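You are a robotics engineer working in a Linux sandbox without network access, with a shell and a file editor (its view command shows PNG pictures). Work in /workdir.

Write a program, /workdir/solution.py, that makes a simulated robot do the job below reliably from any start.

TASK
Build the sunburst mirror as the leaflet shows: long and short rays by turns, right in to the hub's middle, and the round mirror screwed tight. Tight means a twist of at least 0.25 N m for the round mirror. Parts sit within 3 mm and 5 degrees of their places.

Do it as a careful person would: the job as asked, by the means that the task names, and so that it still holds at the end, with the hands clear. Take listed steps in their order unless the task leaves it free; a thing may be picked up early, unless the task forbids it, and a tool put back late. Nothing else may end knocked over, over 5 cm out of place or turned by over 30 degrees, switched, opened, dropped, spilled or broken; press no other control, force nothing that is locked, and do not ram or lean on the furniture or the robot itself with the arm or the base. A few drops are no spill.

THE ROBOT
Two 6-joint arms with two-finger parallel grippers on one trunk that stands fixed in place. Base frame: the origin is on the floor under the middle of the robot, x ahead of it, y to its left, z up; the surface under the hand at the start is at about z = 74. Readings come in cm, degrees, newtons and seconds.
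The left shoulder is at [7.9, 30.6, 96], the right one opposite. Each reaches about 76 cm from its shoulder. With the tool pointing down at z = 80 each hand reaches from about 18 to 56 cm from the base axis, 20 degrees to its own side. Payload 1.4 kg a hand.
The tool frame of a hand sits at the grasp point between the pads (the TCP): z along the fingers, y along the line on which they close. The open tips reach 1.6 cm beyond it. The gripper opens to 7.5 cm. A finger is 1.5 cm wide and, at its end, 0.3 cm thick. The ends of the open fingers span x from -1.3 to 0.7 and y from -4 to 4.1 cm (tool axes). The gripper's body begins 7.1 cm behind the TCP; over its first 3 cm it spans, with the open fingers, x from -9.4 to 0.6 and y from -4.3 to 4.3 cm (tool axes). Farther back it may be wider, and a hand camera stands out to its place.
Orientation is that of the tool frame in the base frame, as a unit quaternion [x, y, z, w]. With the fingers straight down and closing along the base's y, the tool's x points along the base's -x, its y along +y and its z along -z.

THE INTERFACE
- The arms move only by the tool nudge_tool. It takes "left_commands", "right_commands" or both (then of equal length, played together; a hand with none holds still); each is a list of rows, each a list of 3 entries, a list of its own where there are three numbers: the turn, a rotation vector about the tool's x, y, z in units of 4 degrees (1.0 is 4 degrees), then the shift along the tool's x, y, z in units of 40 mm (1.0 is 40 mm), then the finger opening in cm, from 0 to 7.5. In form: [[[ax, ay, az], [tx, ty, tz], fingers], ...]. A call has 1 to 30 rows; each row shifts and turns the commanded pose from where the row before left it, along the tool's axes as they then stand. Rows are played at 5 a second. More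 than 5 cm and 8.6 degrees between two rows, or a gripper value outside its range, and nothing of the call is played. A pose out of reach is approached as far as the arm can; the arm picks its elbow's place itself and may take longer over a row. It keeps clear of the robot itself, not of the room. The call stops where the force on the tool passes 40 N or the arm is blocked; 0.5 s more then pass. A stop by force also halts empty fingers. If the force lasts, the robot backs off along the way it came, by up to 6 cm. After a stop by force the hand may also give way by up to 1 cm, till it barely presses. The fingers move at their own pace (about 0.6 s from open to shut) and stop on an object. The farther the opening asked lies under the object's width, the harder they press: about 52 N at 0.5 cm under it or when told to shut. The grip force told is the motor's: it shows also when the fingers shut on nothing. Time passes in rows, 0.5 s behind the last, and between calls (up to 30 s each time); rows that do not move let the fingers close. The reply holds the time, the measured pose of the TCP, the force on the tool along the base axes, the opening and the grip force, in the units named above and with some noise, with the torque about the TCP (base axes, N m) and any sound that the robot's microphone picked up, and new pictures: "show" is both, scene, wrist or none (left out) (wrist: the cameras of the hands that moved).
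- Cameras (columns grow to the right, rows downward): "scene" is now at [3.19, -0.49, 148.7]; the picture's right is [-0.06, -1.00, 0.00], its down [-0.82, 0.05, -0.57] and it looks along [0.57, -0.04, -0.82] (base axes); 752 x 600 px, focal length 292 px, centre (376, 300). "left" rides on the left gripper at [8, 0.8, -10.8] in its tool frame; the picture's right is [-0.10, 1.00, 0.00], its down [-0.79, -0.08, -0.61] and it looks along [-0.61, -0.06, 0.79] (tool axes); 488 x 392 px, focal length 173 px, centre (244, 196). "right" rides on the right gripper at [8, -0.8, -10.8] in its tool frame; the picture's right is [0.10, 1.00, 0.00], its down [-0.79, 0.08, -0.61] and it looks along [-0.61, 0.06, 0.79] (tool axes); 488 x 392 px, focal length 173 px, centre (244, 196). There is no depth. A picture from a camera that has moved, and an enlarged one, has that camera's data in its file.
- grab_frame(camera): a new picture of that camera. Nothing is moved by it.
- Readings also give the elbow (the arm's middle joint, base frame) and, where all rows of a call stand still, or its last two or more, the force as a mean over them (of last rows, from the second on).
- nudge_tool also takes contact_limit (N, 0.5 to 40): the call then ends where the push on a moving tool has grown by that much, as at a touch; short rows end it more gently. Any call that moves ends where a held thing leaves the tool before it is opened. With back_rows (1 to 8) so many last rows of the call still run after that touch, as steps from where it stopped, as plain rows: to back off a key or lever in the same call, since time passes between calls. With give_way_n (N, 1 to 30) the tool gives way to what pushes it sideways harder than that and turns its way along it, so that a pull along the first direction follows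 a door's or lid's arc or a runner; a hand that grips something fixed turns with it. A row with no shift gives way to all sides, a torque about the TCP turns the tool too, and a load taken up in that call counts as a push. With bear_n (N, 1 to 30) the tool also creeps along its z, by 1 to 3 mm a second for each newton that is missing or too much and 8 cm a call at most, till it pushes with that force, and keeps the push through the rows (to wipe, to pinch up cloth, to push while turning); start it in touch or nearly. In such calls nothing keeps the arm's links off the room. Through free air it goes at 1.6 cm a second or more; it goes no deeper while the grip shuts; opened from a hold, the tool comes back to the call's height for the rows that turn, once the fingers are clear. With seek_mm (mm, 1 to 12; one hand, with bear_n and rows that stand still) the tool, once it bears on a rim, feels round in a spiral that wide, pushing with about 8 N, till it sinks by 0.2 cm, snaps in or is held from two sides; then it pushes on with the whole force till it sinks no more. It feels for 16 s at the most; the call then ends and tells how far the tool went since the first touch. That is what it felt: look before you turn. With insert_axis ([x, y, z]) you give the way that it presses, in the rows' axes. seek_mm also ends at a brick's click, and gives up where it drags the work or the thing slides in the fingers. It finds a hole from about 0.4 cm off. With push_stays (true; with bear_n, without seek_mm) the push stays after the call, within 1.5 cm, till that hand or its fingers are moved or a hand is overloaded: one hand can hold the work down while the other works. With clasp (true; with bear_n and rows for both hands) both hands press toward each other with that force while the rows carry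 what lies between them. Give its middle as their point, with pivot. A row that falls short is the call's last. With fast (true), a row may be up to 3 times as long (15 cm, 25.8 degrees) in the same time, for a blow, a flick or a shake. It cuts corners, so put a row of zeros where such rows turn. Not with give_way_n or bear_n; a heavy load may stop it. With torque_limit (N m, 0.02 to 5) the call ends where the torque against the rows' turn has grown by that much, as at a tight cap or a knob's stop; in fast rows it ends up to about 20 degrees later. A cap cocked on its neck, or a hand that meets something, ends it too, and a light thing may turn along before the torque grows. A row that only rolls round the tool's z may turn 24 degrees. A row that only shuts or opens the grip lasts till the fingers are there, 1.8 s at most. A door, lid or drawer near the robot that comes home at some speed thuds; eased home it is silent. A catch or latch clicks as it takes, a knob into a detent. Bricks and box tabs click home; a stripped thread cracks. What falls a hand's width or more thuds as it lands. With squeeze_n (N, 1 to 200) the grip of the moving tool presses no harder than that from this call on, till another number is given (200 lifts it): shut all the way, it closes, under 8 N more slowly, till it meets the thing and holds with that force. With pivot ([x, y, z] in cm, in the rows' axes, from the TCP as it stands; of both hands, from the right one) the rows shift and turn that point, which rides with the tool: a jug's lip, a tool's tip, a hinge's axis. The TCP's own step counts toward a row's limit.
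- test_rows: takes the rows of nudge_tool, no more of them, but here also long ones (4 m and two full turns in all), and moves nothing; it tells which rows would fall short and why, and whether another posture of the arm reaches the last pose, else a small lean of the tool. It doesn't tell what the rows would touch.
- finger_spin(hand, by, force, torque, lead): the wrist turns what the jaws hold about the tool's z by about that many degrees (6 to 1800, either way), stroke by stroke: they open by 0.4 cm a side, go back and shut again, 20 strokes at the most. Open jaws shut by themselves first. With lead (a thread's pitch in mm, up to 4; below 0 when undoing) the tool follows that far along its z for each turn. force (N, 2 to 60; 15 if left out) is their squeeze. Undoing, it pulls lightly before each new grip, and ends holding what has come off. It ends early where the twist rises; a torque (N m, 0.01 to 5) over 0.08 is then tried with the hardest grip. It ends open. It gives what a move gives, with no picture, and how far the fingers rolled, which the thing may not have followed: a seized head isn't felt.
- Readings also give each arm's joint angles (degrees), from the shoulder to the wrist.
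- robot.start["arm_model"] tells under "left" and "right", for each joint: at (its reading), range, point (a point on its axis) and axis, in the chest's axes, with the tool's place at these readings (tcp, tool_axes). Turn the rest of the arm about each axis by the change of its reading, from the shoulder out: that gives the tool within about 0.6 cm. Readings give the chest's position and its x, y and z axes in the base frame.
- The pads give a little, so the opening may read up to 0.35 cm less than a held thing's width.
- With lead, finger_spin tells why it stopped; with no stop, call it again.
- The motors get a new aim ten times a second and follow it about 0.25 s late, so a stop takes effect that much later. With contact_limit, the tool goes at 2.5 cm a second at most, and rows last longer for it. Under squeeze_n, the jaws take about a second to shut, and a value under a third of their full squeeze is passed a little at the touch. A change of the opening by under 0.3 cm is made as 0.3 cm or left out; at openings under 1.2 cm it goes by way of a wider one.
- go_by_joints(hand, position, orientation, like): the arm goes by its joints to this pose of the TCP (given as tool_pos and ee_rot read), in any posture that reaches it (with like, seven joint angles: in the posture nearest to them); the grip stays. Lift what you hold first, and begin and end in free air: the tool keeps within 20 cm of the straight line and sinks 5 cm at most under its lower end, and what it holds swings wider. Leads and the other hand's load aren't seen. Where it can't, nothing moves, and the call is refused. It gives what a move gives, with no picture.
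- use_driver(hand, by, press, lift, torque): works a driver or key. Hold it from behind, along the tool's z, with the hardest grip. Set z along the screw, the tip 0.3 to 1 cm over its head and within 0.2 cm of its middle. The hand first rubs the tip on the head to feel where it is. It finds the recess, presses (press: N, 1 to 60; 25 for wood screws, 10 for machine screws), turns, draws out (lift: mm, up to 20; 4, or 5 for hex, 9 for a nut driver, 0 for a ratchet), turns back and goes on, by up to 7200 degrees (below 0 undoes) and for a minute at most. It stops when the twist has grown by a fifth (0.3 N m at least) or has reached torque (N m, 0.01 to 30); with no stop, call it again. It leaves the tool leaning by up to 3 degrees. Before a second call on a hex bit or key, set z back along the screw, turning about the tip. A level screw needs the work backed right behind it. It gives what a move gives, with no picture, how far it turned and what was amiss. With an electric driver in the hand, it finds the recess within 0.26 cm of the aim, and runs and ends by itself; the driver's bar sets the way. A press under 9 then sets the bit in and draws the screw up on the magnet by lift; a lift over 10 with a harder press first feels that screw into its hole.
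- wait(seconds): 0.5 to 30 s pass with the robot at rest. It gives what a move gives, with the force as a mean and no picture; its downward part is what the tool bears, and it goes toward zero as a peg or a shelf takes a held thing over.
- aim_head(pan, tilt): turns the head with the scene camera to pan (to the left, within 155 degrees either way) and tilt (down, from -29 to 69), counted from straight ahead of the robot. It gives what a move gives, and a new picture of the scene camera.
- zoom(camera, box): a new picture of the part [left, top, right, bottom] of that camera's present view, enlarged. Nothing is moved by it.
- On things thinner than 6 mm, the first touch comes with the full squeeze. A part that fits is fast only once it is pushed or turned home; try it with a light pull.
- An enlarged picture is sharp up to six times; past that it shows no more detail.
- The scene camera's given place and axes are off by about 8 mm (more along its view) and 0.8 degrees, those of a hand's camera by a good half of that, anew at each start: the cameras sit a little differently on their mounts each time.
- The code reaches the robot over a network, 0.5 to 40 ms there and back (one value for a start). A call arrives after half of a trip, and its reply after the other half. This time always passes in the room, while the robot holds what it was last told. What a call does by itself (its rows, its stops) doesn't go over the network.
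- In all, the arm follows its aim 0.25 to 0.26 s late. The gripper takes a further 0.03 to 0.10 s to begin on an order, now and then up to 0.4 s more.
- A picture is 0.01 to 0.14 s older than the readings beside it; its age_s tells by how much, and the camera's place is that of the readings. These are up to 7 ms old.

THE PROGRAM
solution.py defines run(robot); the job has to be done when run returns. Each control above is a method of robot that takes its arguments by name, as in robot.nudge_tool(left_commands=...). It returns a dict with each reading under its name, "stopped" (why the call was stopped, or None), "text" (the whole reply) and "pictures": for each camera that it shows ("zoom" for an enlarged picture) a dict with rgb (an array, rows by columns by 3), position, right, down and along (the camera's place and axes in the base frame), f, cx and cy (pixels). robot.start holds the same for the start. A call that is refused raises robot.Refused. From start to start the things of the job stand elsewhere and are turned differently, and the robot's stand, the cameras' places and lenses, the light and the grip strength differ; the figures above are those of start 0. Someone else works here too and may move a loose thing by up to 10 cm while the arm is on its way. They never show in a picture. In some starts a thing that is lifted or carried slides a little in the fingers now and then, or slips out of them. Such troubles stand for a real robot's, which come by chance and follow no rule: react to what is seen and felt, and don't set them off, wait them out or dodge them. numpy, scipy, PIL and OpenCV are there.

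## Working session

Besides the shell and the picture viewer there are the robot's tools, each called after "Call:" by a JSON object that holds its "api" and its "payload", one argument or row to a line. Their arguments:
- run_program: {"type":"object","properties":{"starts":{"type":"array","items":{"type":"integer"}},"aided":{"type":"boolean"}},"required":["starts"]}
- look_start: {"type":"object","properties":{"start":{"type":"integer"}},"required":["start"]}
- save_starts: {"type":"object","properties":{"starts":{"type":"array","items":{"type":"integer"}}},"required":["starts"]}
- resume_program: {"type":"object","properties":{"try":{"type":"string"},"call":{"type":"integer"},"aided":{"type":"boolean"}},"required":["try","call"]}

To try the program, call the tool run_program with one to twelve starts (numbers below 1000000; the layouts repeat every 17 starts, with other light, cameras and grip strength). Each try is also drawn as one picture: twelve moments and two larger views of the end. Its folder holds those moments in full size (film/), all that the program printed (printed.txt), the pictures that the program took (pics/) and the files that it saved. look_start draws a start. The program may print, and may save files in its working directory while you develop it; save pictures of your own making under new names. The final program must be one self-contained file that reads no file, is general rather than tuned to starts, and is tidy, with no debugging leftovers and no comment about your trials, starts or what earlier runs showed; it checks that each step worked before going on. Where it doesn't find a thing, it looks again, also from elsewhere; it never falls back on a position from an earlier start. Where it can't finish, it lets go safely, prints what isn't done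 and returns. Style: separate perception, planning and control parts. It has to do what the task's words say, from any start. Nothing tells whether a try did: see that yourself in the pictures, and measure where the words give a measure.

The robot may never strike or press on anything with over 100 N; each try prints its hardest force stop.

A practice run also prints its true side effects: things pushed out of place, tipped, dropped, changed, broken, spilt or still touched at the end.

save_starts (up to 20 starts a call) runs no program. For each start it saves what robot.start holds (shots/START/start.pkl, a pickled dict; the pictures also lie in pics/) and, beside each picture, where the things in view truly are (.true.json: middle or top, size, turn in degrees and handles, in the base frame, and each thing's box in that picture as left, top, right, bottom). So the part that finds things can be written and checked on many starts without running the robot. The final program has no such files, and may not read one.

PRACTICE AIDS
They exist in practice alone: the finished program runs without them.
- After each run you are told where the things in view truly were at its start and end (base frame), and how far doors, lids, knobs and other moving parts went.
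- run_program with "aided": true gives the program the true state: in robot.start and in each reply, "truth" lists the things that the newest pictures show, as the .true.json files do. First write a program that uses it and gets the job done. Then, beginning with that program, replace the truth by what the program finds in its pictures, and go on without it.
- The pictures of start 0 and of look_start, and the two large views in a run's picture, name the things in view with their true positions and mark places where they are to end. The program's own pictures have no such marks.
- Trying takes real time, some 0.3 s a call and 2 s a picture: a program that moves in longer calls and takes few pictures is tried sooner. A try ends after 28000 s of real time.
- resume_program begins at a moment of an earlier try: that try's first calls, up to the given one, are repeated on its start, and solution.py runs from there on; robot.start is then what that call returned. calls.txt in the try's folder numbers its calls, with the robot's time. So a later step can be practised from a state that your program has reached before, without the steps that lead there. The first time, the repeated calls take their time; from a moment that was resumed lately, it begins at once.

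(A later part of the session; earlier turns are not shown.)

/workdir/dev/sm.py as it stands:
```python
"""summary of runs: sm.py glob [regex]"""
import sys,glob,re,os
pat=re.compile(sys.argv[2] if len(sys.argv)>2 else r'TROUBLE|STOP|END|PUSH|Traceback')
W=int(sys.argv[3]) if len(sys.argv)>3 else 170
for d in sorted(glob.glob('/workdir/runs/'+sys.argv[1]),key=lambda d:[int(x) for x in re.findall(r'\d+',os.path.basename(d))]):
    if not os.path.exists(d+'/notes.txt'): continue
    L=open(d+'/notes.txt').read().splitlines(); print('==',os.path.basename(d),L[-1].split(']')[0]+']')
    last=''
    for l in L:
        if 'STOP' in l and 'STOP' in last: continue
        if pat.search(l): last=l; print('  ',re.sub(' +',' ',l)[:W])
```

```bash
cd /workdir/dev && cat build.sh && cat p7_main.py p6_work.py
```

```text
#!/bin/bash
# [CP=run/cp_name] build.sh [tail.py]  -> dev solution
cd /workdir/dev; cat p1_base.py x_dbg.py $(ls p[2-9]*.py) "$@" > ../solution.py
[ -n "$CP" ] && python -c "
import base64;print('CP=%r'%base64.b64encode(open('/workdir/runs/$CP.pkl','rb').read()).decode())" >> ../solution.py
python -m py_compile ../solution.py
# ---------------------------------------------------------------------------
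# The job
# ---------------------------------------------------------------------------

TROUBLES = (Lost, Blocked, ValueError, ArithmeticError, LookupError, cv2.error)
MOST_ROUNDS, MOST_IDLE_ROUNDS = 70, 16
MOST_ROUNDS, MOST_IDLE_ROUNDS = 30, 9  #dbg


class Job:
    """Works in rounds: clear the hands, look over the table, then do the step that is due."""

    def __init__(self, robot):
        self.hands = Hands(robot)
        self.bench, self.planner = self.hands.bench, self.hands.planner
        self.lookout = Lookout(self.hands)

    def run(self):
        built = []
        while len(built) < MOST_ROUNDS and built.count(max(built, default=0)) < MOST_IDLE_ROUNDS:
            try:
                if self.round():
                    break
            except TROUBLES as trouble:
                print(f"Looking again: {trouble}.")
                note("TROUBLE", trouble, "" if isinstance(trouble, (Lost, Blocked)) else __import__("traceback").format_exc())  #dbg
            built.append(len(self.bench.built()))
        self.finish()

    def round(self):
        """Does one round; True if it finds the job done."""
        if "scene" not in self.hands.calibration.told:
            self.begin()
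        self.hands.clear()
        checkpoint(self.hands.link.calls, self)  #dbg
        doubtful = self.lookout.survey()
        if doubtful:
            CheckStep(self.hands).measure(doubtful)
        if self.bench.tight and not self.bench.lacking("mirror"):
            return True
        self.step()
        return False

    def begin(self):
        for side, arm in self.hands.arms.items():
            arm.roam(swing_path(side, arm.joints, self.hands.rest(side), 3.3))
        self.hands.head.aim()

    def step(self):
        hands, bench, kind = self.hands, self.bench, self.bench.next_kind()
        sides = self.lookout.uncalibrated() if not bench.filled else []
        if sides:
            for side in sides:
                self.lookout.calibrate(side)
            return
        if not bench.lacking("mirror"):
            return MirrorStep(hands).run()
        must_move = self.planner.choose_spot() and kind in RAYS
        in_the_way = [part for part in self.planner.in_the_way(self.planner.spot) if must_move or part.kind != kind]
        if in_the_way and kind in RAYS:
            hands.move_aside(in_the_way)
        elif must_move:
            HubStep(hands).run()
        elif not bench.loose_of(kind):
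            raise Lost(f"a {NAMES[kind]} isn't seen")
        elif kind in RAYS:
            RayStep(hands).run(kind)
        else:
            (PlateStep if kind == "plate" else MirrorStep)(hands).run()

    def finish(self):
        """Leaves the hands empty and clear, and tells what isn't done."""
        try:
            self.hands.clear()
        except TROUBLES as trouble:
            print(f"The hands couldn't be taken clear: {trouble}.")
        left = [f"{self.bench.lacking(kind)} x {NAMES[kind]}" for kind in COUNTS if self.bench.lacking(kind) > 0]
        if left:
            print("Not done, still to go on the hub:", ", ".join(left))
        elif not self.bench.tight:
            print("Not done: the round mirror isn't tight.")
        else:
            print("Done: the sunburst mirror is built and screwed tight.")
        note("END", left, self.bench.tight); report()  #dbg


def run(robot):
    return run_dbg(robot)  #dbg
    Job(robot).run()
# ---------------------------------------------------------------------------
# Control: the steps of the job
# ---------------------------------------------------------------------------

SLOT_DEPTH = TOOTH_TOP - SLOT_FLOOR
ENTRY = SLOT_DEPTH - 0.1
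WIDEST_GAP = 0.15
SNUG, TIGHT = 0.2, 0.55


class Step:
    def __init__(self, hands):
        self.hands, self.bench, self.planner = hands, hands.bench, hands.planner


class HubStep(Step):
    """Draws the hub by its stud to where the rays have room."""

    def run(self):
        hub, plan = self.bench.hub, self.planner.drag()
        if plan is None:
            raise Blocked("the hub's stud is out of reach")
        side, first, last = plan
        arm = self.hands.take_arm(side)
        arm.opening = 3.0
        self.hands.travel(arm, shift(z=3.5) @ first)
        fit = locate_hub(arm.look(outline_points(hub, 1.5)), hub.pose, self.bench.filled)
        error = place_of(fit.pose) - place_of(hub.pose)
        note("drag", side, tilt_of(first), error, fit.support, fit.count)  #dbg
        if fit.support < 0.55 or norm(error) > 1.8:
            raise Lost("the hub isn't where it was seen")
        first, last = shift(*error) @ first, shift(z=error[2]) @ last
        arm.glide(first, 1.0)
        arm.settle(first @ shift(*STUD_GRIP), shift(*STUD_GRIP))
        arm.grip(0.0)
        if not 0.35 < arm.width < 1.1:
            raise Lost("the fingers missed the hub's stud")
        lead = np.zeros(3)
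        for _ in range(4):
            arm.glide(shift(*lead) @ last, 1.0, STUD_GRIP)
            short = (carry(last, STUD_GRIP) - carry(arm.pose, STUD_GRIP)) * [1, 1, 0]
            note("  short", arm.width, short)  #dbg
            if not 0.3 < norm(short) < 3.0:
                break
            lead += short
        self.hands.release(arm, 2.2)
        hub.pose = shift(*self.planner.spot) @ turn(z=yaw_of(hub.pose))


class CheckStep(Step):
    """Looks closely at the rays in their slots, and pushes in those that stand off the hub's middle."""

    def run(self):
        for _ in range(4):
            gaps = self.measure(self.bench.filled)
            wide = [slot for slot, gap in gaps.items() if gap > WIDEST_GAP + 0.04 * len(self.bench.stacked)]
            note("GAPS", np.array([gaps[slot] for slot in sorted(gaps)]), wide); report()  #dbg
            for slot in wide:
                self.push_in(slot, gaps[slot])
            if not wide:
                return

    def sight(self, camera, slots, blind=False):
        """A picture of the hub with the rays in these slots, and the hub's pose in it."""
        bench = self.bench
        rays = [Part(bench.filled[slot], bench.hub.pose @ slot_pose(slot)) for slot in slots]
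        view = camera.look(np.concatenate([outline_points(part, 1.2) for part in [bench.hub] + rays]))
        fit = (follow_hub if blind else locate_hub)(view, bench.hub.pose, bench.filled, shadows_of(bench.stacked))
        note("   check", twist(inverse(bench.hub.pose) @ fit.pose), fit.support, fit.count)  #dbg
        if fit.support < 0.55 or fit.count < 25:
            raise Lost("the hub isn't where it was")
        bench.move_hub(on_table(fit.pose))
        return view, fit.pose

    def cameras(self, doubts):
        """The head's camera, then a hand's at one side after another, as long as rays are in doubt."""
        hands = self.hands
        hands.clear()
        yield hands.head
        for roll in (0.0, -100.0, 100.0, 50.0, -50.0):
            if doubts:
                target = np.mean([place_of(self.bench.hub.pose @ slot_pose(slot)) for slot in doubts], 0)
                arm = hands.take_arm(min(SIDES, key=lambda side: flat_distance(target, arm_root(side))))
                hands.face(arm, target, roll)
                yield arm

    def measure(self, slots):
        """The gaps of the rays in these slots."""
        bench, gaps, doubts = self.bench, {}, set(slots)
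        for camera in self.cameras(doubts):
            view, seat = self.sight(camera, doubts)
            gaps.update({slot: gap_in_slot(view, seat, slot, bench.filled[slot], bench.stacked) for slot in doubts})
            doubts -= {slot for slot in doubts if gaps[slot] is not None}
        if doubts:
            bench.filled = {slot: kind for slot, kind in bench.filled.items() if slot not in doubts}
            raise Lost("a ray isn't in its slot")
        return gaps

    def push_in(self, slot, gap):
        choice = self.planner.push_hold(slot)
        if choice is None:
            return
        side, hold = choice
        arm, place = self.hands.take_arm(side), slot_pose(slot) @ shift(gap)
        arm.opening, local = 2.4, inverse(hold) @ shift(4.5)
        self.hands.travel(arm, self.bench.hub.pose @ place @ hold @ shift(z=-3.0))
        pose = self.sight(arm, [slot], hold[0, 0] > 0)[1] @ place @ hold
        arm.glide(pose, 0.8)
        arm.settle(pose @ local, local, [0.15, 0.04, 0.15, 1.5, 1.5, 0.8])
        arm.grip(0.0)
        before = arm.pose  #dbg
        if arm.width > GRIP_WIDTHS["long"][0]:
            arm.settle(arm.pose @ local @ shift(-gap - 0.04), local, [0.04, 0.06, 0.1, 1.5, 1.5, 0.8], 5)
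        note("  PUSH", slot, gap, side, hold[0, 0] > 0, arm.width, twist(inverse(before @ local) @ arm.pose @ local))  #dbg
        self.hands.release(arm, 1.1)


class RayStep(Step):
    """Puts the rays of one kind into their slots."""

    def run(self, kind):
        for _ in range(2 * SLOTS):
            rays = self.bench.loose_of(kind)
            if not rays:
                return
            choice = self.planner.next_ray(kind)
            if choice is None:
                self.hands.move_aside(rays)
                continue
            ray, grasp, slot = choice
            note("SLOT", slot, kind, bearing(carry(self.bench.hub.pose @ slot_pose(slot), [1, 0, 0]) - place_of(self.bench.hub.pose)))  #dbg
            arm = self.hands.pick(ray, grasp)
            if arm.width > SQUARE_GRIP:
                self.hands.lay_down(arm)
                continue
            self.planner.tried.append((grasp.style, slot))
            self.insert(arm, slot)
            CheckStep(self.hands).measure([slot])
            report()  #dbg

    def sight(self, arm, seat, slot, held, blind):
        """Finds the held ray and the hub in one picture, and gives the hub's pose."""
        load = self.hands.load
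        self.hands.check_load(arm)
        near = carry(seat @ turn(z=slot * SLOT_STEP), ring(7.5 if blind else 6.0, 1.0, 8) + [1.5, 0.0, 0.0])
        view = arm.look(np.concatenate([near, outline_points(Part(load.kind, arm.pose @ held), 0.8)]))
        ray = locate_held_ray(view, load.kind, arm.pose, held)
        hub = (follow_hub if blind else locate_hub)(view, seat, self.bench.filled, shadow_of(load.model, ray.pose))
        note("   held", twist(inverse(held) @ inverse(arm.pose) @ ray.pose), ray.support, ray.count, "hub", twist(inverse(seat) @ hub.pose), hub.support, hub.count)  #dbg
        if hub.support < (0.65 if blind else 0.55) or hub.count < 15 or ray.support < 0.5:
            raise Lost("the hub or the held ray isn't seen")
        load.pose = inverse(arm.pose) @ ray.pose
        return hub.pose

    def insert(self, arm, slot):
        """Lines the ray up over its slot, lowers it short of the middle, then pushes it in."""
        load, hub = self.hands.load, self.bench.hub
        held, seat, blind, bias = load.pose, hub.pose, load.pose[0, 0] > 0, 0.0

        def goal(gap, rise):
            return seat @ slot_pose(slot) @ shift(gap, 0.0, rise - bias) @ inverse(load.pose)

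        if blind:
            self.hands.face(arm, place_of(seat), arm.solve(goal(0.0, 0.0))[5])
        else:
            self.hands.travel(arm, goal(0.45, SLOT_DEPTH + 1.8))
        seat = self.sight(arm, seat, slot, held, False)
        held, hub.pose = load.pose, on_table(seat)
        if blind:
            self.hands.travel(arm, goal(0.45, SLOT_DEPTH + 1.5))
        for _ in range(12):
            place, end = seat @ slot_pose(slot) @ shift(z=-bias), carry(load.pose, [1.2, 0.0, 0.0])
            off = twist(inverse(place) @ arm.pose @ load.pose)
            if off[2] < SLOT_DEPTH - 0.35:
                note("     in", off)  #dbg
                if abs(off[1] + 1.3 * sind(off[5])) < (0.11 if off[2] > 0.15 else 0.22):
                    break
                if bias > 0.5:
                    raise Blocked("a ray has come down beside its slot")
                bias += 0.3  # beside the slot, the ray must be higher than it seems
                continue
            if not arm.reaches(goal(0.5, ENTRY), -6.0) or abs(load.pose[2, 1] * load.pose[2, 2]) > 0.2:
                raise Blocked("a ray has slid too far in the fingers")
            slant = arm.arc(end) @ place[:3, :3]
            slant /= slant[2]
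            entry = off[:3] - slant * (off[2] - ENTRY)
            note("     off", off, entry)  #dbg
            if off[2] < ENTRY + 0.6 and abs(entry[1] + 1.3 * sind(off[5])) < 0.08 and abs(off[5]) < 1.5 and 0.25 < entry[0] < 0.8:
                arm.dip(off[2] - 0.22, end)
            else:
                pose = shift(*place[:3, :3] @ slant * 0.3) @ goal(0.5, ENTRY)
                if off[2] > ENTRY + 0.9:
                    arm.glide(shift(z=0.1) @ pose, 0.8)
                arm.settle(pose @ load.pose @ shift(1.2), load.pose @ shift(1.2), [0.15, 0.04, 0.12, 1.2, 1.0, 0.7])
            seat = self.sight(arm, seat, slot, held, blind)
        else:
            raise Blocked("a ray won't go into its slot")
        for beyond in (0.3, 0.45):
            arm.glide(goal(-beyond, 0.1), 0.3)
            off = twist(inverse(place) @ arm.pose @ load.pose)
            if off[0] < 0.22:
                break
        note("     end", off)  #dbg
        if off[2] > 0.35:
            arm.dip(off[2] - 0.15, end)
        self.bench.filled[slot], hub.pose = load.kind, on_table(seat)
        self.hands.release(arm, 1.1)


class DiscStep(Step):
    """What the plate and the mirror share: both go over the stud."""

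    def take(self, kind):
        CheckStep(self.hands).run()
        part = self.bench.loose_of(kind)[0]
        grasps = self.planner.disc_grasps(part, self.bench.hub.pose @ shift(z=STUD_TOP))
        if not grasps:
            self.hands.rake(part)
        return self.hands.pick(part, grasps[0])

    def sight(self, arm, seat, held, blind):
        """Finds the held part and the hub in one picture, and gives the hub's pose."""
        load = self.hands.load
        self.hands.check_load(arm)
        view = arm.look(np.concatenate([carry(seat, ring(11.0, 1.8, 12)), outline_points(Part(load.kind, arm.pose @ held), 0.8)]))
        disc = locate_held_disc(view, load.model, arm.pose, held)
        covers = [Part(load.kind, disc.pose)] + [Part("plate", seat @ shift(z=PLATE_SEAT))] * len(self.bench.stacked)
        hub = (follow_hub if blind else locate_hub)(view, seat, self.bench.filled, shadows_of(covers))
        note("   held", twist(inverse(held) @ inverse(arm.pose) @ disc.pose), disc.support, disc.count, "hub", twist(inverse(seat) @ hub.pose), hub.support, hub.count)  #dbg
        if hub.support < 0.5 or hub.count < 15 or disc.support < 0.5:
            raise Lost(f"the hub or the held {NAMES[load.kind]} isn't seen")
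        load.pose = inverse(arm.pose) @ disc.pose
        return hub.pose

    def goal(self, seat, yaw, height):
        """The tool's pose that has the held part at this height over the hub."""
        return seat @ shift(z=height) @ turn(z=yaw - yaw_of(seat)) @ inverse(self.hands.load.pose)

    def thread(self, arm, yaw):
        """Lines the held part up over the stud and lowers it till the stud is in its hole."""
        load, seat = self.hands.load, self.bench.hub.pose
        self.hands.travel(arm, self.goal(seat, yaw, STUD_TOP + 1.5))
        seat = self.sight(arm, seat, load.pose, False)
        held = load.pose
        for _ in range(12):
            end = place_of(load.pose)
            off = carry(inverse(seat) @ arm.pose, end) - [0.0, 0.0, STUD_TOP]
            slant = arm.arc(end) @ seat[:3, :3]
            slant /= slant[2]
            entry = off - slant * (off[2] + 0.1)
            note("     off", off, entry, tilt_of(inverse(seat) @ arm.pose @ load.pose))  #dbg
            if off[2] < (-0.1 if norm(off[:2]) < 0.1 else -0.25):
                return seat
            if not arm.reaches(self.goal(seat, yaw, STUD_TOP), -6.0):
                raise Blocked(f"the {NAMES[load.kind]} has slid too far in the fingers")
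            if off[2] < 0.5 and norm(entry[:2]) < 0.1:
                arm.dip(off[2] + 0.5, end)
            else:
                pose = shift(*seat[:3, :3] @ slant * 0.35) @ self.goal(seat, yaw, STUD_TOP - 0.1)
                if off[2] > 0.9:
                    arm.glide(shift(z=0.1) @ pose, 0.8)
                arm.settle(pose @ load.pose, load.pose, [0.05, 0.05, 0.12, 1.0, 1.0, 3.0])
            seat = self.sight(arm, seat, held, True)
        raise Blocked(f"the {NAMES[load.kind]} won't go over the stud")


class PlateStep(DiscStep):
    """Lays the plate over the stud onto the rays."""

    def run(self):
        arm = self.take("plate")
        top = shift(*carry(self.bench.hub.pose, [0.0, 0.0, STUD_TOP]))
        yaw = self.planner.best_yaw(arm.side, top, inverse(self.hands.load.pose), hand_points(arm.width))[1]
        seat = self.thread(arm, yaw)
        arm.glide(self.goal(seat, yaw, PLATE_SEAT + 0.05), 0.3)
        self.bench.stacked = [Part("plate", on_table(seat) @ shift(z=PLATE_SEAT))]
        self.hands.release(arm, 1.5)


class MirrorStep(DiscStep):
    """Sets the mirror on the stud and screws it down, pressing so that the hub stays put."""

    def run(self):
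        arm = self.take("mirror") if self.bench.lacking("mirror") else self.hands.take_arm("left")
        if self.hands.load:
            self.set_on(arm)
        hold, first, last = self.plan_stroke(arm, [mirror_hold(lean) for lean in MIRROR_LEANS])
        if arm.opening < 7.0 or flat_distance(place_of(arm.pose), place_of(self.bench.hub.pose)) > 3.0:
            arm.opening = 7.4
            self.hands.travel(arm, shift(z=3.0) @ self.axis(first) @ hold)
            self.sight_stack(arm)
            arm.glide(self.axis(first) @ hold, 1.0)
        for _ in range(40):
            self.sight_stack(arm)
            self.clasp(arm, hold, first)
            yaw, torque = self.screw(arm, hold, first, last)
            arm.grip(7.4, squeeze_n=200.0)
            if torque > SNUG and self.sight_stack(arm) > MIRROR_SEAT + 0.25:
                self.unscrew(arm, hold, yaw, first)
            elif torque >= TIGHT or torque > TIGHT - 0.15 and yaw < first - 150.0:
                self.bench.tight = True
                return arm.glide(arm.pose @ shift(z=-3.0), 1.5)
            else:
                arm.roam(self.circle(arm, hold, yaw, first))
        raise Blocked("the mirror doesn't get tight")

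    def plan_stroke(self, arm, holds):
        stroke = self.planner.stroke(arm.side, carry(self.bench.hub.pose, [0.0, 0.0, STUD_TOP]), holds)
        if stroke is None:
            raise Blocked("the hand can't turn over the hub")
        return stroke

    def axis(self, yaw):
        return self.bench.stacked[-1].pose @ turn(z=yaw)

    def set_on(self, arm):
        """Sets the held mirror on the stud, gives it a first turn and lets go."""
        _, first, last = self.plan_stroke(arm, [inverse(self.hands.load.pose)])
        seat = self.thread(arm, first)
        hold, self.hands.load = inverse(self.hands.load.pose), None
        self.bench.stacked.append(Part("mirror", shift(*place_of(seat)[:2], (arm.pose @ inverse(hold))[2, 3])))
        arm.follow(self.circle(arm, hold, first, last), 4.0)
        arm.grip(7.4)
        arm.roam(self.circle(arm, hold, last, first))

    def sight_stack(self, arm):
        """Finds the mirror and the hub, and gives how high the mirror stands on the hub."""
        hub, mirror = self.bench.hub, self.bench.stacked[-1]
        view = arm.look(carry(mirror.pose, ring(11.0, 0.0, 12)))
        disc = locate_disc(view, mirror)
        guess = shift(*place_of(disc.pose)[:2], TABLE) @ turn(z=yaw_of(hub.pose))
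        covers = [Part("mirror", disc.pose), Part("plate", guess @ shift(z=PLATE_SEAT))]
        seat = locate_turned_hub(view, guess, self.bench.filled, shadows_of(covers))
        off = twist(inverse(seat.pose) @ disc.pose)
        note("   see", off[:5], disc.support, "hub", twist(seat.pose), seat.support)  #dbg
        if disc.support < 0.55 or seat.support < 0.55 or norm(off[:2]) > 0.45:
            raise Lost("the mirror isn't on the stud")
        self.bench.move_hub(on_table(seat.pose))
        mirror.pose = shift(*place_of(disc.pose))
        return off[2]

    def circle(self, arm, hold, start, end):
        """The joints on the hand's way round the mirror's axis."""
        shares = eased(math.ceil(abs(end - start) / 7.5) + 1)
        return [arm.solve(self.axis(start + share * (end - start)) @ hold) for share in shares]

    def clasp(self, arm, hold, yaw):
        arm.settle(self.axis(yaw), inverse(hold), [0.09, 0.09, 0.15, 1.5, 1.5, 3.0], 5)
        before = twist(inverse(self.axis(yaw) @ hold) @ arm.pose)  #dbg
        arm.grip(0.0, squeeze_n=40.0)
        note("  clasp", before, arm.width)  #dbg
        if arm.width < GRIP_WIDTHS["mirror"][0]:
            raise Lost("the fingers missed the mirror")

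    def screw(self, arm, hold, yaw, last):
        """Turns the clasped mirror on to the last yaw or till it is tight; gives the yaw and the torque reached."""
        torque = 0.0
        trace = []  #dbg
        while yaw > last + 1.0 and torque < TIGHT:
            step, press = (5.0, 16.0) if torque > SNUG else (16.0, 8.0)
            start, yaw = yaw, max(yaw - step, last)
            arm.follow(self.circle(arm, hold, start, yaw), press)
            torque = abs(arm.torque)
            trace.append(arm.torque)  #dbg
        note("  stroke", np.array(trace), self.hands.link.reply[arm.side + "_force"], twist(inverse(self.axis(yaw) @ hold) @ arm.pose))  #dbg
        return yaw, torque

    def unscrew(self, arm, hold, yaw, first):
        """Frees a mirror that jams before it is down."""
        self.clasp(arm, hold, yaw)
        arm.follow(self.circle(arm, hold, yaw, first), 4.0)
        arm.grip(7.4, squeeze_n=200.0)
```

Call:
{"api": "run_program", "payload": {
  "starts": [8,9,10,12],
  "aided": true
}}

```text
start 8: the program ran to its end; ended at 1305 s after 837 calls; force stops 0; side effects: none; picture: runs/038_start8/film.png
truly, at the start (base frame, cm): slotted hub middle [49.0, 0.9, 75.6], turned 168.0 degrees; long ray middle [30.0, 28.4, 75.8], turned 114.0 degrees; short ray middle [33.0, -28.9, 76.0], turned -87.0 degrees; long ray middle [36.6, 25.4, 76.0], turned 90.0 degrees; short ray middle [37.3, -15.9, 75.0], turned 20.0 degrees; long ray middle [41.0, 25.4, 76.0], turned 90.0 degrees; short ray middle [41.6, -28.4, 76.0], turned -87.0 degrees; long ray middle [45.3, 25.4, 76.0], turned 90.0 degrees; short ray middle [46.0, -28.2, 76.0], turned -87.0 degrees; long ray middle [49.7, 25.4, 76.0], turned 90.0 degrees; short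 ray middle [52.5, -15.8, 75.0], turned 102.0 degrees; long ray middle [54.0, 25.4, 76.0], turned 90.0 degrees; short ray middle [54.7, -27.7, 76.0], turned -87.0 degrees; long ray middle [58.4, 25.4, 76.0], turned 90.0 degrees; short ray middle [59.0, -27.4, 76.0], turned -87.0 degrees; pearl rimmed plate middle [50.0, -41.9, 75.5], turned -173.0 degrees
truly, at the end (base frame, cm): slotted hub middle [40.2, -0.5, 75.7], turned 167.0 degrees; long ray middle [30.6, 1.7, 75.2], turned 168.0 degrees; short ray middle [32.3, -2.3, 75.2], turned -166.0 degrees; long ray middle [35.9, 8.5, 75.2], turned 116.0 degrees; short ray middle [40.2, 7.7, 75.2], turned 92.0 degrees; long ray middle [44.5, 8.5, 75.2], turned 66.0 degrees; short ray middle [33.8, 4.6, 75.2], turned 142.0 degrees; long ray middle [32.6, -6.7, 75.2], turned -140.0 degrees; short ray middle [43.8, -7.8, 75.2], turned -63.0 degrees; long ray middle [49.8, 1.8, 75.2], turned 14.0 degrees; short ray middle [46.6, 4.7, 75.2], turned 40.0 degrees; long ray middle [40.3, -10.4, 75.2], turned -88.0 degrees; short ray middle [36.7, -7.9, 75.2], turned -114.0 degrees; long ray middle [48.0, -6.6, 75.2], turned -37.0 degrees; short ray middle [48.3, -2.3, 75.2], turned -12.0 degrees; pearl rimmed plate middle [40.2, -0.5, 76.5], turned -114.0 degrees
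Done: the sunburst mirror is built and screwed tight.

start 9: the program ran to its end; ended at 1360 s after 839 calls; force stops 0; side effects: none; picture: runs/038_start9/film.png
truly, at the start (base frame, cm): slotted hub middle [57.5, 9.9, 75.6], turned 5.0 degrees; long ray middle [36.0, 36.7, 76.0], turned 72.0 degrees; short ray middle [43.2, -4.7, 75.0], turned -140.0 degrees; long ray middle [41.6, 35.4, 76.0], turned 90.0 degrees; short ray middle [41.7, -16.4, 76.0], turned -90.0 degrees; long ray middle [46.0, 35.4, 76.0], turned 90.0 degrees; short ray middle [46.0, -16.4, 76.0], turned -90.0 degrees; long ray middle [50.3, 35.4, 76.0], turned 90.0 degrees; short ray middle [50.4, -16.4, 76.0], turned -90.0 degrees; long ray middle [54.7, 35.4, 76.0], turned 90.0 degrees; short ray middle [54.7, -16.4, 76.0], turned -90.0 degrees; long ray middle [59.0, 35.4, 76.0], turned 90.0 degrees; short ray middle [59.1, -16.4, 76.0], turned -90.0 degrees; long ray middle [63.4, 35.4, 76.0], turned 90.0 degrees; short ray middle [60.4, -27.3, 75.8], turned -14.0 degrees; pearl rimmed plate middle [47.8, -30.8, 75.5], turned -90.0 degrees
truly, at the end (base frame, cm): slotted hub middle [45.0, 6.1, 75.7], turned 0.0 degrees; long ray middle [43.0, -3.5, 75.2], turned -101.0 degrees; short ray middle [39.9, 12.5, 75.2], turned 130.0 degrees; long ray middle [42.7, 15.8, 75.2], turned 105.0 degrees; short ray middle [46.8, 14.2, 75.2], turned 79.0 degrees; long ray middle [36.2, 1.7, 75.2], turned -152.0 degrees; short ray middle [52.5, 2.6, 75.2], turned -24.0 degrees; long ray middle [51.2, 14.0, 75.2], turned 53.0 degrees; short ray middle [52.4, 9.7, 75.2], turned 27.0 degrees; long ray middle [36.1, 10.3, 75.2], turned 156.0 degrees; short ray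 middle [36.9, 6.0, 75.2], turned -178.0 degrees; long ray middle [55.0, 6.3, 75.2], turned 2.0 degrees; short ray middle [40.0, -0.3, 75.2], turned -127.0 degrees; long ray middle [51.3, -1.5, 75.2], turned -50.0 degrees; short ray middle [47.0, -1.8, 75.2], turned -75.0 degrees; pearl rimmed plate middle [45.1, 6.2, 76.5], turned -105.0 degrees
Done: the sunburst mirror is built and screwed tight.

start 10: the program ran to its end; ended at 1316 s after 845 calls; force stops 0; side effects: none; picture: runs/038_start10/film.png
truly, at the start (base frame, cm): slotted hub middle [34.6, 9.5, 75.6], turned -177.0 degrees; long ray middle [22.5, 36.3, 76.0], turned 94.0 degrees; short ray middle [21.0, -6.3, 75.0], turned 31.0 degrees; long ray middle [26.9, 36.5, 76.0], turned 94.0 degrees; short ray middle [26.2, -17.2, 76.0], turned -89.0 degrees; long ray middle [31.2, 36.8, 76.0], turned 94.0 degrees; short ray middle [30.6, -17.1, 76.0], turned -89.0 degrees; long ray middle [35.6, 37.1, 76.0], turned 94.0 degrees; short ray middle [34.9, -17.0, 76.0], turned -89.0 degrees; long ray middle [39.9, 37.4, 76.0], turned 94.0 degrees; short ray middle [39.3, -16.9, 76.0], turned -89.0 degrees; long ray middle [44.3, 37.6, 76.0], turned 94.0 degrees; short ray middle [43.6, -16.8, 76.0], turned -89.0 degrees; long ray middle [48.6, 37.9, 76.0], turned 94.0 degrees; short ray middle [48.0, -16.7, 76.0], turned -89.0 degrees; pearl rimmed plate middle [39.0, -30.5, 75.5], turned 94.0 degrees
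truly, at the end (base frame, cm): slotted hub middle [35.2, 6.6, 75.7], turned -179.0 degrees; long ray middle [25.4, 6.2, 75.2], turned -177.0 degrees; short ray middle [27.8, 9.9, 75.2], turned 157.0 degrees; long ray middle [44.1, 11.3, 75.2], turned 29.0 degrees; short ray middle [43.5, 6.9, 75.2], turned 3.0 degrees; long ray middle [44.3, 2.6, 75.2], turned -23.0 degrees; short ray middle [40.2, 13.3, 75.2], turned 55.0 degrees; long ray middle [28.8, 14.1, 75.2], turned 131.0 degrees; short ray middle [33.7, -1.4, 75.2], turned -100.0 degrees; long ray middle [29.4, -1.4, 75.2], turned -125.0 degrees; short ray middle [28.0, 2.8, 75.2], turned -151.0 degrees; long ray middle [37.1, 16.4, 75.2], turned 80.0 degrees; short ray middle [33.1, 14.6, 75.2], turned 106.0 degrees; long ray middle [37.8, -2.9, 75.2], turned -74.0 degrees; short ray middle [40.6, 0.4, 75.2], turned -48.0 degrees; pearl rimmed plate middle [35.2, 6.5, 76.5], turned 122.0 degrees
Looking again: a ray won't go into its slot.
Looking again: a ray isn't in its slot.
Done: the sunburst mirror is built and screwed tight.

start 12: the program ran to its end; ended at 1473 s after 909 calls; force stops 0; side effects: none; picture: runs/038_start12/film.png
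truly, at the start (base frame, cm): slotted hub middle [37.8, -3.8, 75.6], turned -172.0 degrees; long ray middle [28.4, 29.8, 76.0], turned 98.0 degrees; short ray middle [23.7, -27.5, 75.5], turned -58.0 degrees; long ray middle [32.7, 30.4, 76.0], turned 98.0 degrees; short ray middle [31.0, -21.2, 76.0], turned -90.0 degrees; long ray middle [37.0, 31.0, 76.0], turned 98.0 degrees; short ray middle [35.3, -21.2, 76.0], turned -90.0 degrees; long ray middle [41.3, 31.6, 76.0], turned 98.0 degrees; short ray middle [39.7, -21.2, 76.0], turned -90.0 degrees; long ray middle [45.6, 32.2, 76.0], turned 98.0 degrees; short ray middle [44.0, -21.2, 76.0], turned -90.0 degrees; long ray middle [49.9, 32.8, 76.0], turned 98.0 degrees; short ray middle [48.4, -21.2, 76.0], turned -90.0 degrees; long ray middle [54.2, 33.4, 76.0], turned 98.0 degrees; short ray middle [61.2, -22.8, 75.0], turned -176.0 degrees; pearl rimmed plate middle [37.2, -35.6, 75.5], turned -90.0 degrees
truly, at the end (base frame, cm): slotted hub middle [37.5, 3.0, 75.7], turned -173.0 degrees; long ray middle [34.1, 12.3, 75.2], turned 111.0 degrees; short ray middle [40.4, -4.7, 75.2], turned -69.0 degrees; long ray middle [28.1, 6.1, 75.2], turned 163.0 degrees; short ray middle [44.4, 7.5, 75.2], turned 34.0 degrees; long ray middle [36.6, -6.8, 75.2], turned -94.0 degrees; short ray middle [29.4, 2.0, 75.2], turned -171.0 degrees; long ray middle [47.3, 4.3, 75.2], turned 8.0 degrees; short ray middle [31.6, 8.7, 75.2], turned 137.0 degrees; long ray middle [42.6, 11.5, 75.2], turned 60.0 degrees; short ray middle [45.3, 0.4, 75.2], turned -17.0 degrees; long ray middle [44.6, -3.8, 75.2], turned -43.0 degrees; short ray middle [38.3, 11.2, 75.2], turned 86.0 degrees; long ray middle [29.2, -2.4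, 75.2], turned -146.0 degrees; short ray middle [33.3, -4.0, 75.2], turned -120.0 degrees; pearl rimmed plate middle [37.5, 3.0, 76.5], turned -42.0 degrees
Looking again: the hub was moved.
Done: the sunburst mirror is built and screwed tight.
```

```bash
cd /workdir/dev; for d in ../runs/038_*; do echo $d; tail -1 $d/notes.txt | cut -c1-400; done; python sm.py '038_*' 'TROUBLE|GAPS|PUSH' 200 | head -60
```

```text
../runs/038_start10
[845 1315s v204] TRUE hub [35.2, 6.6, 75.7] -179.00 gaps -178:-0.09 156:-0.10 28:0.16 2:0.11 -24:0.04 53:0.16 130:-0.04 -101:-0.06 -126:-0.02 -152:-0.06 79:0.08 105:0.07 -75:-0.05 -49:0.02
../runs/038_start12
[909 1472s v227] TRUE hub [37.5, 3.0, 75.7] -173.00 gaps 110:0.00 -69:0.03 162:-0.00 33:0.04 -95:-0.06 -173:-0.04 8:-0.01 136:0.00 59:0.01 -18:0.02 -44:-0.07 84:0.04 -147:0.00 -121:-0.04
../runs/038_start8
[837 1304s v196] TRUE hub [40.2, -0.5, 75.7] 167.00 gaps 167:-0.05 -167:-0.10 116:0.07 90:-0.00 64:0.07 141:-0.02 -141:-0.09 -64:-0.06 13:-0.03 39:0.05 -89:0.00 -115:-0.01 -38:0.00 -13:0.10
../runs/038_start9
[839 1359s v198] TRUE hub [45.0, 6.1, 75.7] 0.00 gaps -102:-0.09 129:-0.02 103:0.07 77:0.10 -153:-0.06 -25:0.08 52:0.14 26:0.03 155:-0.06 -179:-0.10 1:0.10 -128:-0.08 -50:-0.03 -76:-0.05
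== 038_start8 [837 1304s v196]
   [581 932s v165] GAPS [ 0.1 0.35 -0.03 0.21 -0.01 0.07 0.07 0.02 0.3 0.01 0.05 -0.03 -0.01 0.06] [1, 3, 8]
   [592 953s v166] PUSH 1 0.35 left False 1.08 [-0.38 0. 0.12 -0.19 1.12 -0.26]
   [613 975s v167] PUSH 3 0.21 left False 1.08 [-0.17 0.04 0.06 0.23 0.23 0.41]
   [626 994s v168] PUSH 8 0.30 left False 1.12 [-0.31 -0.05 -0. 0.11 0. 0.08]
   [632 1007s v169] GAPS [ 0.11 -0.01 -0.01 0.03 -0.01 0.07 0.06 0.01 0.02 0.02 0.04 -0.06 -0.01 0.06] []
   [668 1053s v179] GAPS [ 0.11 -0.01 -0.02 -0.01 -0.05 0.01 0.02 -0.03 -0.11 0.02 0.04 -0.03 -0.02 0.04] []
== 038_start9 [839 1359s v198]
   [560 961s v162] GAPS [ 0.04 -0.08 -0.02 0.01 -0. 0.03 0.03 -0.08 0.02 0.03 0.12 0.08 0.09 0.03] []
   [649 1068s v179] GAPS [ 0.08 -0.01 0.01 0.01 -0.03 0.01 -0.01 -0.09 0.01 -0.01 0.05 0.26 0.03 0.05] [11]
   [663 1094s v180] PUSH 11 0.26 right False 1.10 [-0.15 -0. 0. 0. 0.55 -0.02]
   [669 1105s v181] GAPS [ 0.11 -0.05 -0.04 -0.03 -0.06 0. -0.01 -0.11 0. 0.01 0.11 -0.01 0.12 0.06] []
== 038_start10 [845 1315s v204]
   [317 491s v97] TROUBLE a ray won't go into its slot 
   [535 851s v152] TROUBLE a ray isn't in its slot 
   [589 933s v169] GAPS [ 0.04 0.04 0. 0.05 0. 0.22 0.02 -0.02 0.01 0.03 0.51 -0.01 0.07 0.05] [5, 10]
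   [601 954s v170] PUSH 5 0.22 right False 1.10 [-0.22 -0.02 0.07 -0.12 0.72 0.13]
   [617 982s v171] PUSH 10 0.51 left False 1.10 [-0.54 0.05 0.04 -0.45 0.74 -0.07]
   [626 1002s v173] GAPS [ 0.07 0.09 0.02 0.05 -0. -0. 0.02 -0.01 0. 0.02 0.02 0.02 0.1 0.08] []
   [678 1065s v186] GAPS [ 0.11 0.05 -0.01 -0.05 -0.03 -0.03 -0.05 0.01 -0.09 0.01 0.06 0.05 0.15 0.14] []
== 038_start12 [909 1472s v227]
   [94 185s v45] TROUBLE the hub was moved 
   [631 1059s v194] GAPS [ 0.01 0.03 0.03 0.21 -0. 0.08 -0. 0.14 -0.01 0.03 0.05 0.12 0.02 0.3 ] [3, 13]
   [650 1091s v195] PUSH 3 0.21 right False 1.10 [-0.13 -0.07 -0.02 -0.1 0.14 0.04]
   [667 1121s v196] PUSH 13 0.30 left False 1.10 [-0.27 0.03 0.12 -0.09 1.22 0.16]
   [676 1141s v198] GAPS [ 0.05 0.07 0.05 0.12 -0. 0.07 0.03 0.11 0.01 0.02 0.03 0.11 0.04 -0.02] []
   [721 1200s v209] GAPS [-0.03 0.04 -0.01 0.09 -0.05 0.03 0.02 0.05 0. 0.16 -0.02 0.09 -0.03 -0.06] []
```

Call:
{"api": "run_program", "payload": {
  "starts": [11,13,15,16],
  "aided": true
}}

```text
start 11: the program ran to its end; ended at 1283 s after 793 calls; force stops 0; side effects: none; picture: runs/039_start11/film.png
truly, at the start (base frame, cm): slotted hub middle [30.2, 5.9, 75.6], turned -41.0 degrees; long ray middle [22.2, 36.4, 76.0], turned 87.0 degrees; short ray middle [23.2, -16.2, 76.0], turned -91.0 degrees; long ray middle [26.6, 36.2, 76.0], turned 87.0 degrees; short ray middle [27.5, -16.3, 76.0], turned -91.0 degrees; long ray middle [30.9, 36.0, 76.0], turned 87.0 degrees; short ray middle [31.9, -16.4, 76.0], turned -91.0 degrees; long ray middle [35.3, 35.8, 76.0], turned 87.0 degrees; short ray middle [36.2, -16.5, 76.0], turned -91.0 degrees; long ray middle [39.6, 35.6, 76.0], turned 87.0 degrees; short ray middle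 [40.6, -16.6, 76.0], turned -91.0 degrees; long ray middle [44.0, 35.4, 76.0], turned 87.0 degrees; short ray middle [44.9, -16.7, 76.0], turned -91.0 degrees; long ray middle [48.3, 35.2, 76.0], turned 87.0 degrees; short ray middle [49.3, -16.7, 76.0], turned -91.0 degrees; pearl rimmed plate middle [30.0, -31.7, 75.5], turned -28.0 degrees
truly, at the end (base frame, cm): slotted hub middle [36.2, 6.5, 75.7], turned -44.0 degrees; long ray middle [37.0, 16.4, 75.2], turned 86.0 degrees; short ray middle [29.4, 2.0, 75.2], turned -145.0 degrees; long ray middle [39.7, -2.7, 75.2], turned -68.0 degrees; short ray middle [44.3, 7.7, 75.2], turned 9.0 degrees; long ray middle [44.4, 12.1, 75.2], turned 35.0 degrees; short ray middle [40.3, 13.6, 75.2], turned 60.0 degrees; long ray middle [45.6, 3.6, 75.2], turned -17.0 degrees; short ray middle [35.4, -1.6, 75.2], turned -94.0 degrees; long ray middle [31.2, -2.0, 75.2], turned -119.0 degrees; short ray middle [28.4, 9.1, 75.2], turned 163.0 degrees; long ray middle [26.4, 5.2, 75.2], turned -172.0 degrees; short ray middle [42.1, 0.9, 75.2], turned -43.0 degrees; long ray middle [29.1, 13.4, 75.2], turned 136.0 degrees; short ray middle [33.3, 14.2, 75.2], turned 112.0 degrees; pearl rimmed plate middle [36.1, 6.5, 76.5], turned 30.0 degrees
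Done: the sunburst mirror is built and screwed tight.

start 13: the program ran to its end; ended at 1494 s after 954 calls; force stops 0; side effects: none; picture: runs/039_start13/film.png
truly, at the start (base frame, cm): slotted hub middle [47.8, 5.0, 75.6], turned -114.0 degrees; long ray middle [37.8, 33.2, 76.0], turned 89.0 degrees; short ray middle [33.8, -15.8, 75.0], turned -111.0 degrees; long ray middle [42.1, 33.1, 76.0], turned 89.0 degrees; short ray middle [42.7, -21.7, 76.0], turned -89.0 degrees; long ray middle [46.5, 33.0, 76.0], turned 89.0 degrees; short ray middle [47.0, -21.6, 76.0], turned -89.0 degrees; long ray middle [50.8, 33.0, 76.0], turned 89.0 degrees; short ray middle [51.4, -21.6, 76.0], turned -89.0 degrees; long ray middle [55.2, 32.9, 76.0], turned 89.0 degrees; short ray middle [55.7, -21.5, 76.0], turned -89.0 degrees; long ray middle [59.5, 32.8, 76.0], turned 89.0 degrees; short ray middle [60.1, -32.0, 75.8], turned 135.0 degrees; long ray middle [63.9, 32.8, 76.0], turned 89.0 degrees; short ray middle [64.4, -21.4, 76.0], turned -89.0 degrees; pearl rimmed plate middle [45.3, -36.8, 75.5], turned -151.0 degrees
truly, at the end (base frame, cm): slotted hub middle [45.8, 3.5, 75.7], turned -119.0 degrees; long ray middle [36.3, 6.1, 75.2], turned 166.0 degrees; short ray middle [52.5, 8.3, 75.2], turned 37.0 degrees; long ray middle [50.5, 12.3, 75.2], turned 62.0 degrees; short ray middle [37.7, 2.1, 75.2], turned -169.0 degrees; long ray middle [37.8, -2.3, 75.2], turned -143.0 degrees; short ray middle [39.6, 9.0, 75.2], turned 140.0 degrees; long ray middle [45.3, -6.9, 75.2], turned -91.0 degrees; short ray middle [46.2, 11.7, 75.2], turned 88.0 degrees; long ray middle [41.9, 12.6, 75.2], turned 114.0 degrees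; short ray middle [48.9, -4.0, 75.2], turned -66.0 degrees; long ray middle [53.3, -3.1, 75.2], turned -40.0 degrees; short ray middle [41.9, -3.7, 75.2], turned -117.0 degrees; long ray middle [55.5, 5.3, 75.2], turned 11.0 degrees; short ray middle [53.7, 1.3, 75.2], turned -14.0 degrees; pearl rimmed plate middle [45.8, 3.6, 76.5], turned -76.0 degrees
Done: the sunburst mirror is built and screwed tight.

start 15: the program ran to its end; ended at 1108 s after 709 calls; force stops 0; side effects: none; picture: runs/039_start15/film.png
truly, at the start (base frame, cm): slotted hub middle [36.0, 3.5, 75.6], turned -155.0 degrees; long ray middle [19.9, 31.6, 75.6], turned 110.0 degrees; short ray middle [22.3, -26.4, 76.0], turned -90.0 degrees; long ray middle [26.6, 25.4, 76.0], turned 90.0 degrees; short ray middle [26.6, -26.4, 76.0], turned -90.0 degrees; long ray middle [31.0, 25.4, 76.0], turned 90.0 degrees; short ray middle [31.0, -26.4, 76.0], turned -90.0 degrees; long ray middle [35.3, 25.4, 76.0], turned 90.0 degrees; short ray middle [35.3, -26.4, 76.0], turned -90.0 degrees; long ray middle [39.7, 25.4, 76.0], turned 90.0 degrees; short ray middle [39.7, -26.4, 76.0], turned -90.0 degrees; long ray middle [44.0, 25.4, 76.0], turned 90.0 degrees; short ray middle [44.0, -26.4, 76.0], turned -90.0 degrees; long ray middle [58.4, 35.1, 74.9], turned -66.0 degrees; short ray middle [62.7, -28.8, 75.0], turned 42.0 degrees; pearl rimmed plate middle [32.8, -40.8, 75.5], turned -90.0 degrees
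truly, at the end (base frame, cm): slotted hub middle [36.9, 0.2, 75.7], turned -156.0 degrees; long ray middle [27.1, 0.3, 75.2], turned 180.0 degrees; short ray middle [35.0, -7.8, 75.2], turned -103.0 degrees; long ray middle [30.9, 8.1, 75.2], turned 127.0 degrees; short ray middle [45.2, 0.1, 75.2], turned 1.0 degrees; long ray middle [30.7, -7.5, 75.2], turned -128.0 degrees; short ray middle [29.5, -3.2, 75.2], turned -155.0 degrees; long ray middle [39.3, 9.9, 75.2], turned 77.0 degrees; short ray middle [35.2, 8.3, 75.2], turned 103.0 degrees; long ray middle [45.8, -4.2, 75.2], turned -25.0 degrees; short ray middle [42.0, -6.3, 75.2], turned -51.0 degrees; long ray middle [45.9, 4.4, 75.2], turned 26.0 degrees; short ray middle [29.6, 3.9, 75.2], turned 154.0 degrees; long ray middle [39.1, -9.4, 75.2], turned -77.0 degrees; short ray middle [42.1, 6.6, 75.2], turned 52.0 degrees; pearl rimmed plate middle [36.9, 0.2, 76.5], turned -24.0 degrees
Looking again: a long ray lies where it can't be taken.
Looking again: a long ray can't be taken as planned.
Looking again: a long ray lies where it can't be taken.
Looking again: a long ray lies where it can't be taken.
Looking again: a long ray lies where it can't be taken.
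Looking again: a long ray lies where it can't be taken.
Done: the sunburst mirror is built and screwed tight.

start 16: the program ran to its end; ended at 1345 s after 819 calls; force stops 0; side effects: none; picture: runs/039_start16/film.png
truly, at the start (base frame, cm): slotted hub middle [39.6, 12.4, 75.6], turned 101.0 degrees; long ray middle [27.3, 35.4, 76.0], turned 90.0 degrees; short ray middle [26.7, -12.5, 76.0], turned 107.0 degrees; long ray middle [31.6, 35.4, 76.0], turned 90.0 degrees; short ray middle [31.7, -16.4, 76.0], turned -90.0 degrees; long ray middle [36.0, 35.4, 76.0], turned 90.0 degrees; short ray middle [32.7, -6.3, 75.0], turned 69.0 degrees; long ray middle [40.3, 35.4, 76.0], turned 90.0 degrees; short ray middle [40.4, -16.4, 76.0], turned -90.0 degrees; long ray middle [44.7, 35.4, 76.0], turned 90.0 degrees; short ray middle [44.7, -16.4, 76.0], turned -90.0 degrees; long ray middle [49.0, 35.4, 76.0], turned 90.0 degrees; short ray middle [49.1, -16.4, 76.0], turned -90.0 degrees; long ray middle [64.7, 38.3, 74.9], turned -129.0 degrees; short ray middle [53.4, -16.4, 76.0], turned -90.0 degrees; pearl rimmed plate middle [32.2, -31.5, 75.5], turned 45.0 degrees
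truly, at the end (base frame, cm): slotted hub middle [37.0, 6.7, 75.7], turned 99.0 degrees; long ray middle [27.1, 7.3, 75.2], turned 178.0 degrees; short ray middle [35.7, 14.9, 75.2], turned 101.0 degrees; long ray middle [45.7, 2.0, 75.2], turned -28.0 degrees; short ray middle [42.5, 12.8, 75.2], turned 49.0 degrees; long ray middle [38.5, -3.0, 75.2], turned -81.0 degrees; short ray middle [45.2, 6.3, 75.2], turned -2.0 degrees; long ray middle [39.7, 16.2, 75.2], turned 75.0 degrees; short ray middle [29.9, 10.7, 75.2], turned 152.0 degrees; long ray middle [30.4, -0.6, 75.2], turned -131.0 degrees; short ray middle [34.6, -1.1, 75.2], turned -106.0 degrees; long ray middle [46.2, 10.6, 75.2], turned 24.0 degrees; short ray middle [29.3, 3.6, 75.2], turned -156.0 degrees; long ray middle [31.3, 14.8, 75.2], turned 126.0 degrees; short ray middle [41.7, 0.0, 75.2], turned -55.0 degrees; pearl rimmed plate middle [37.0, 6.7, 76.5], turned 112.0 degrees
Done: the sunburst mirror is built and screwed tight.
```

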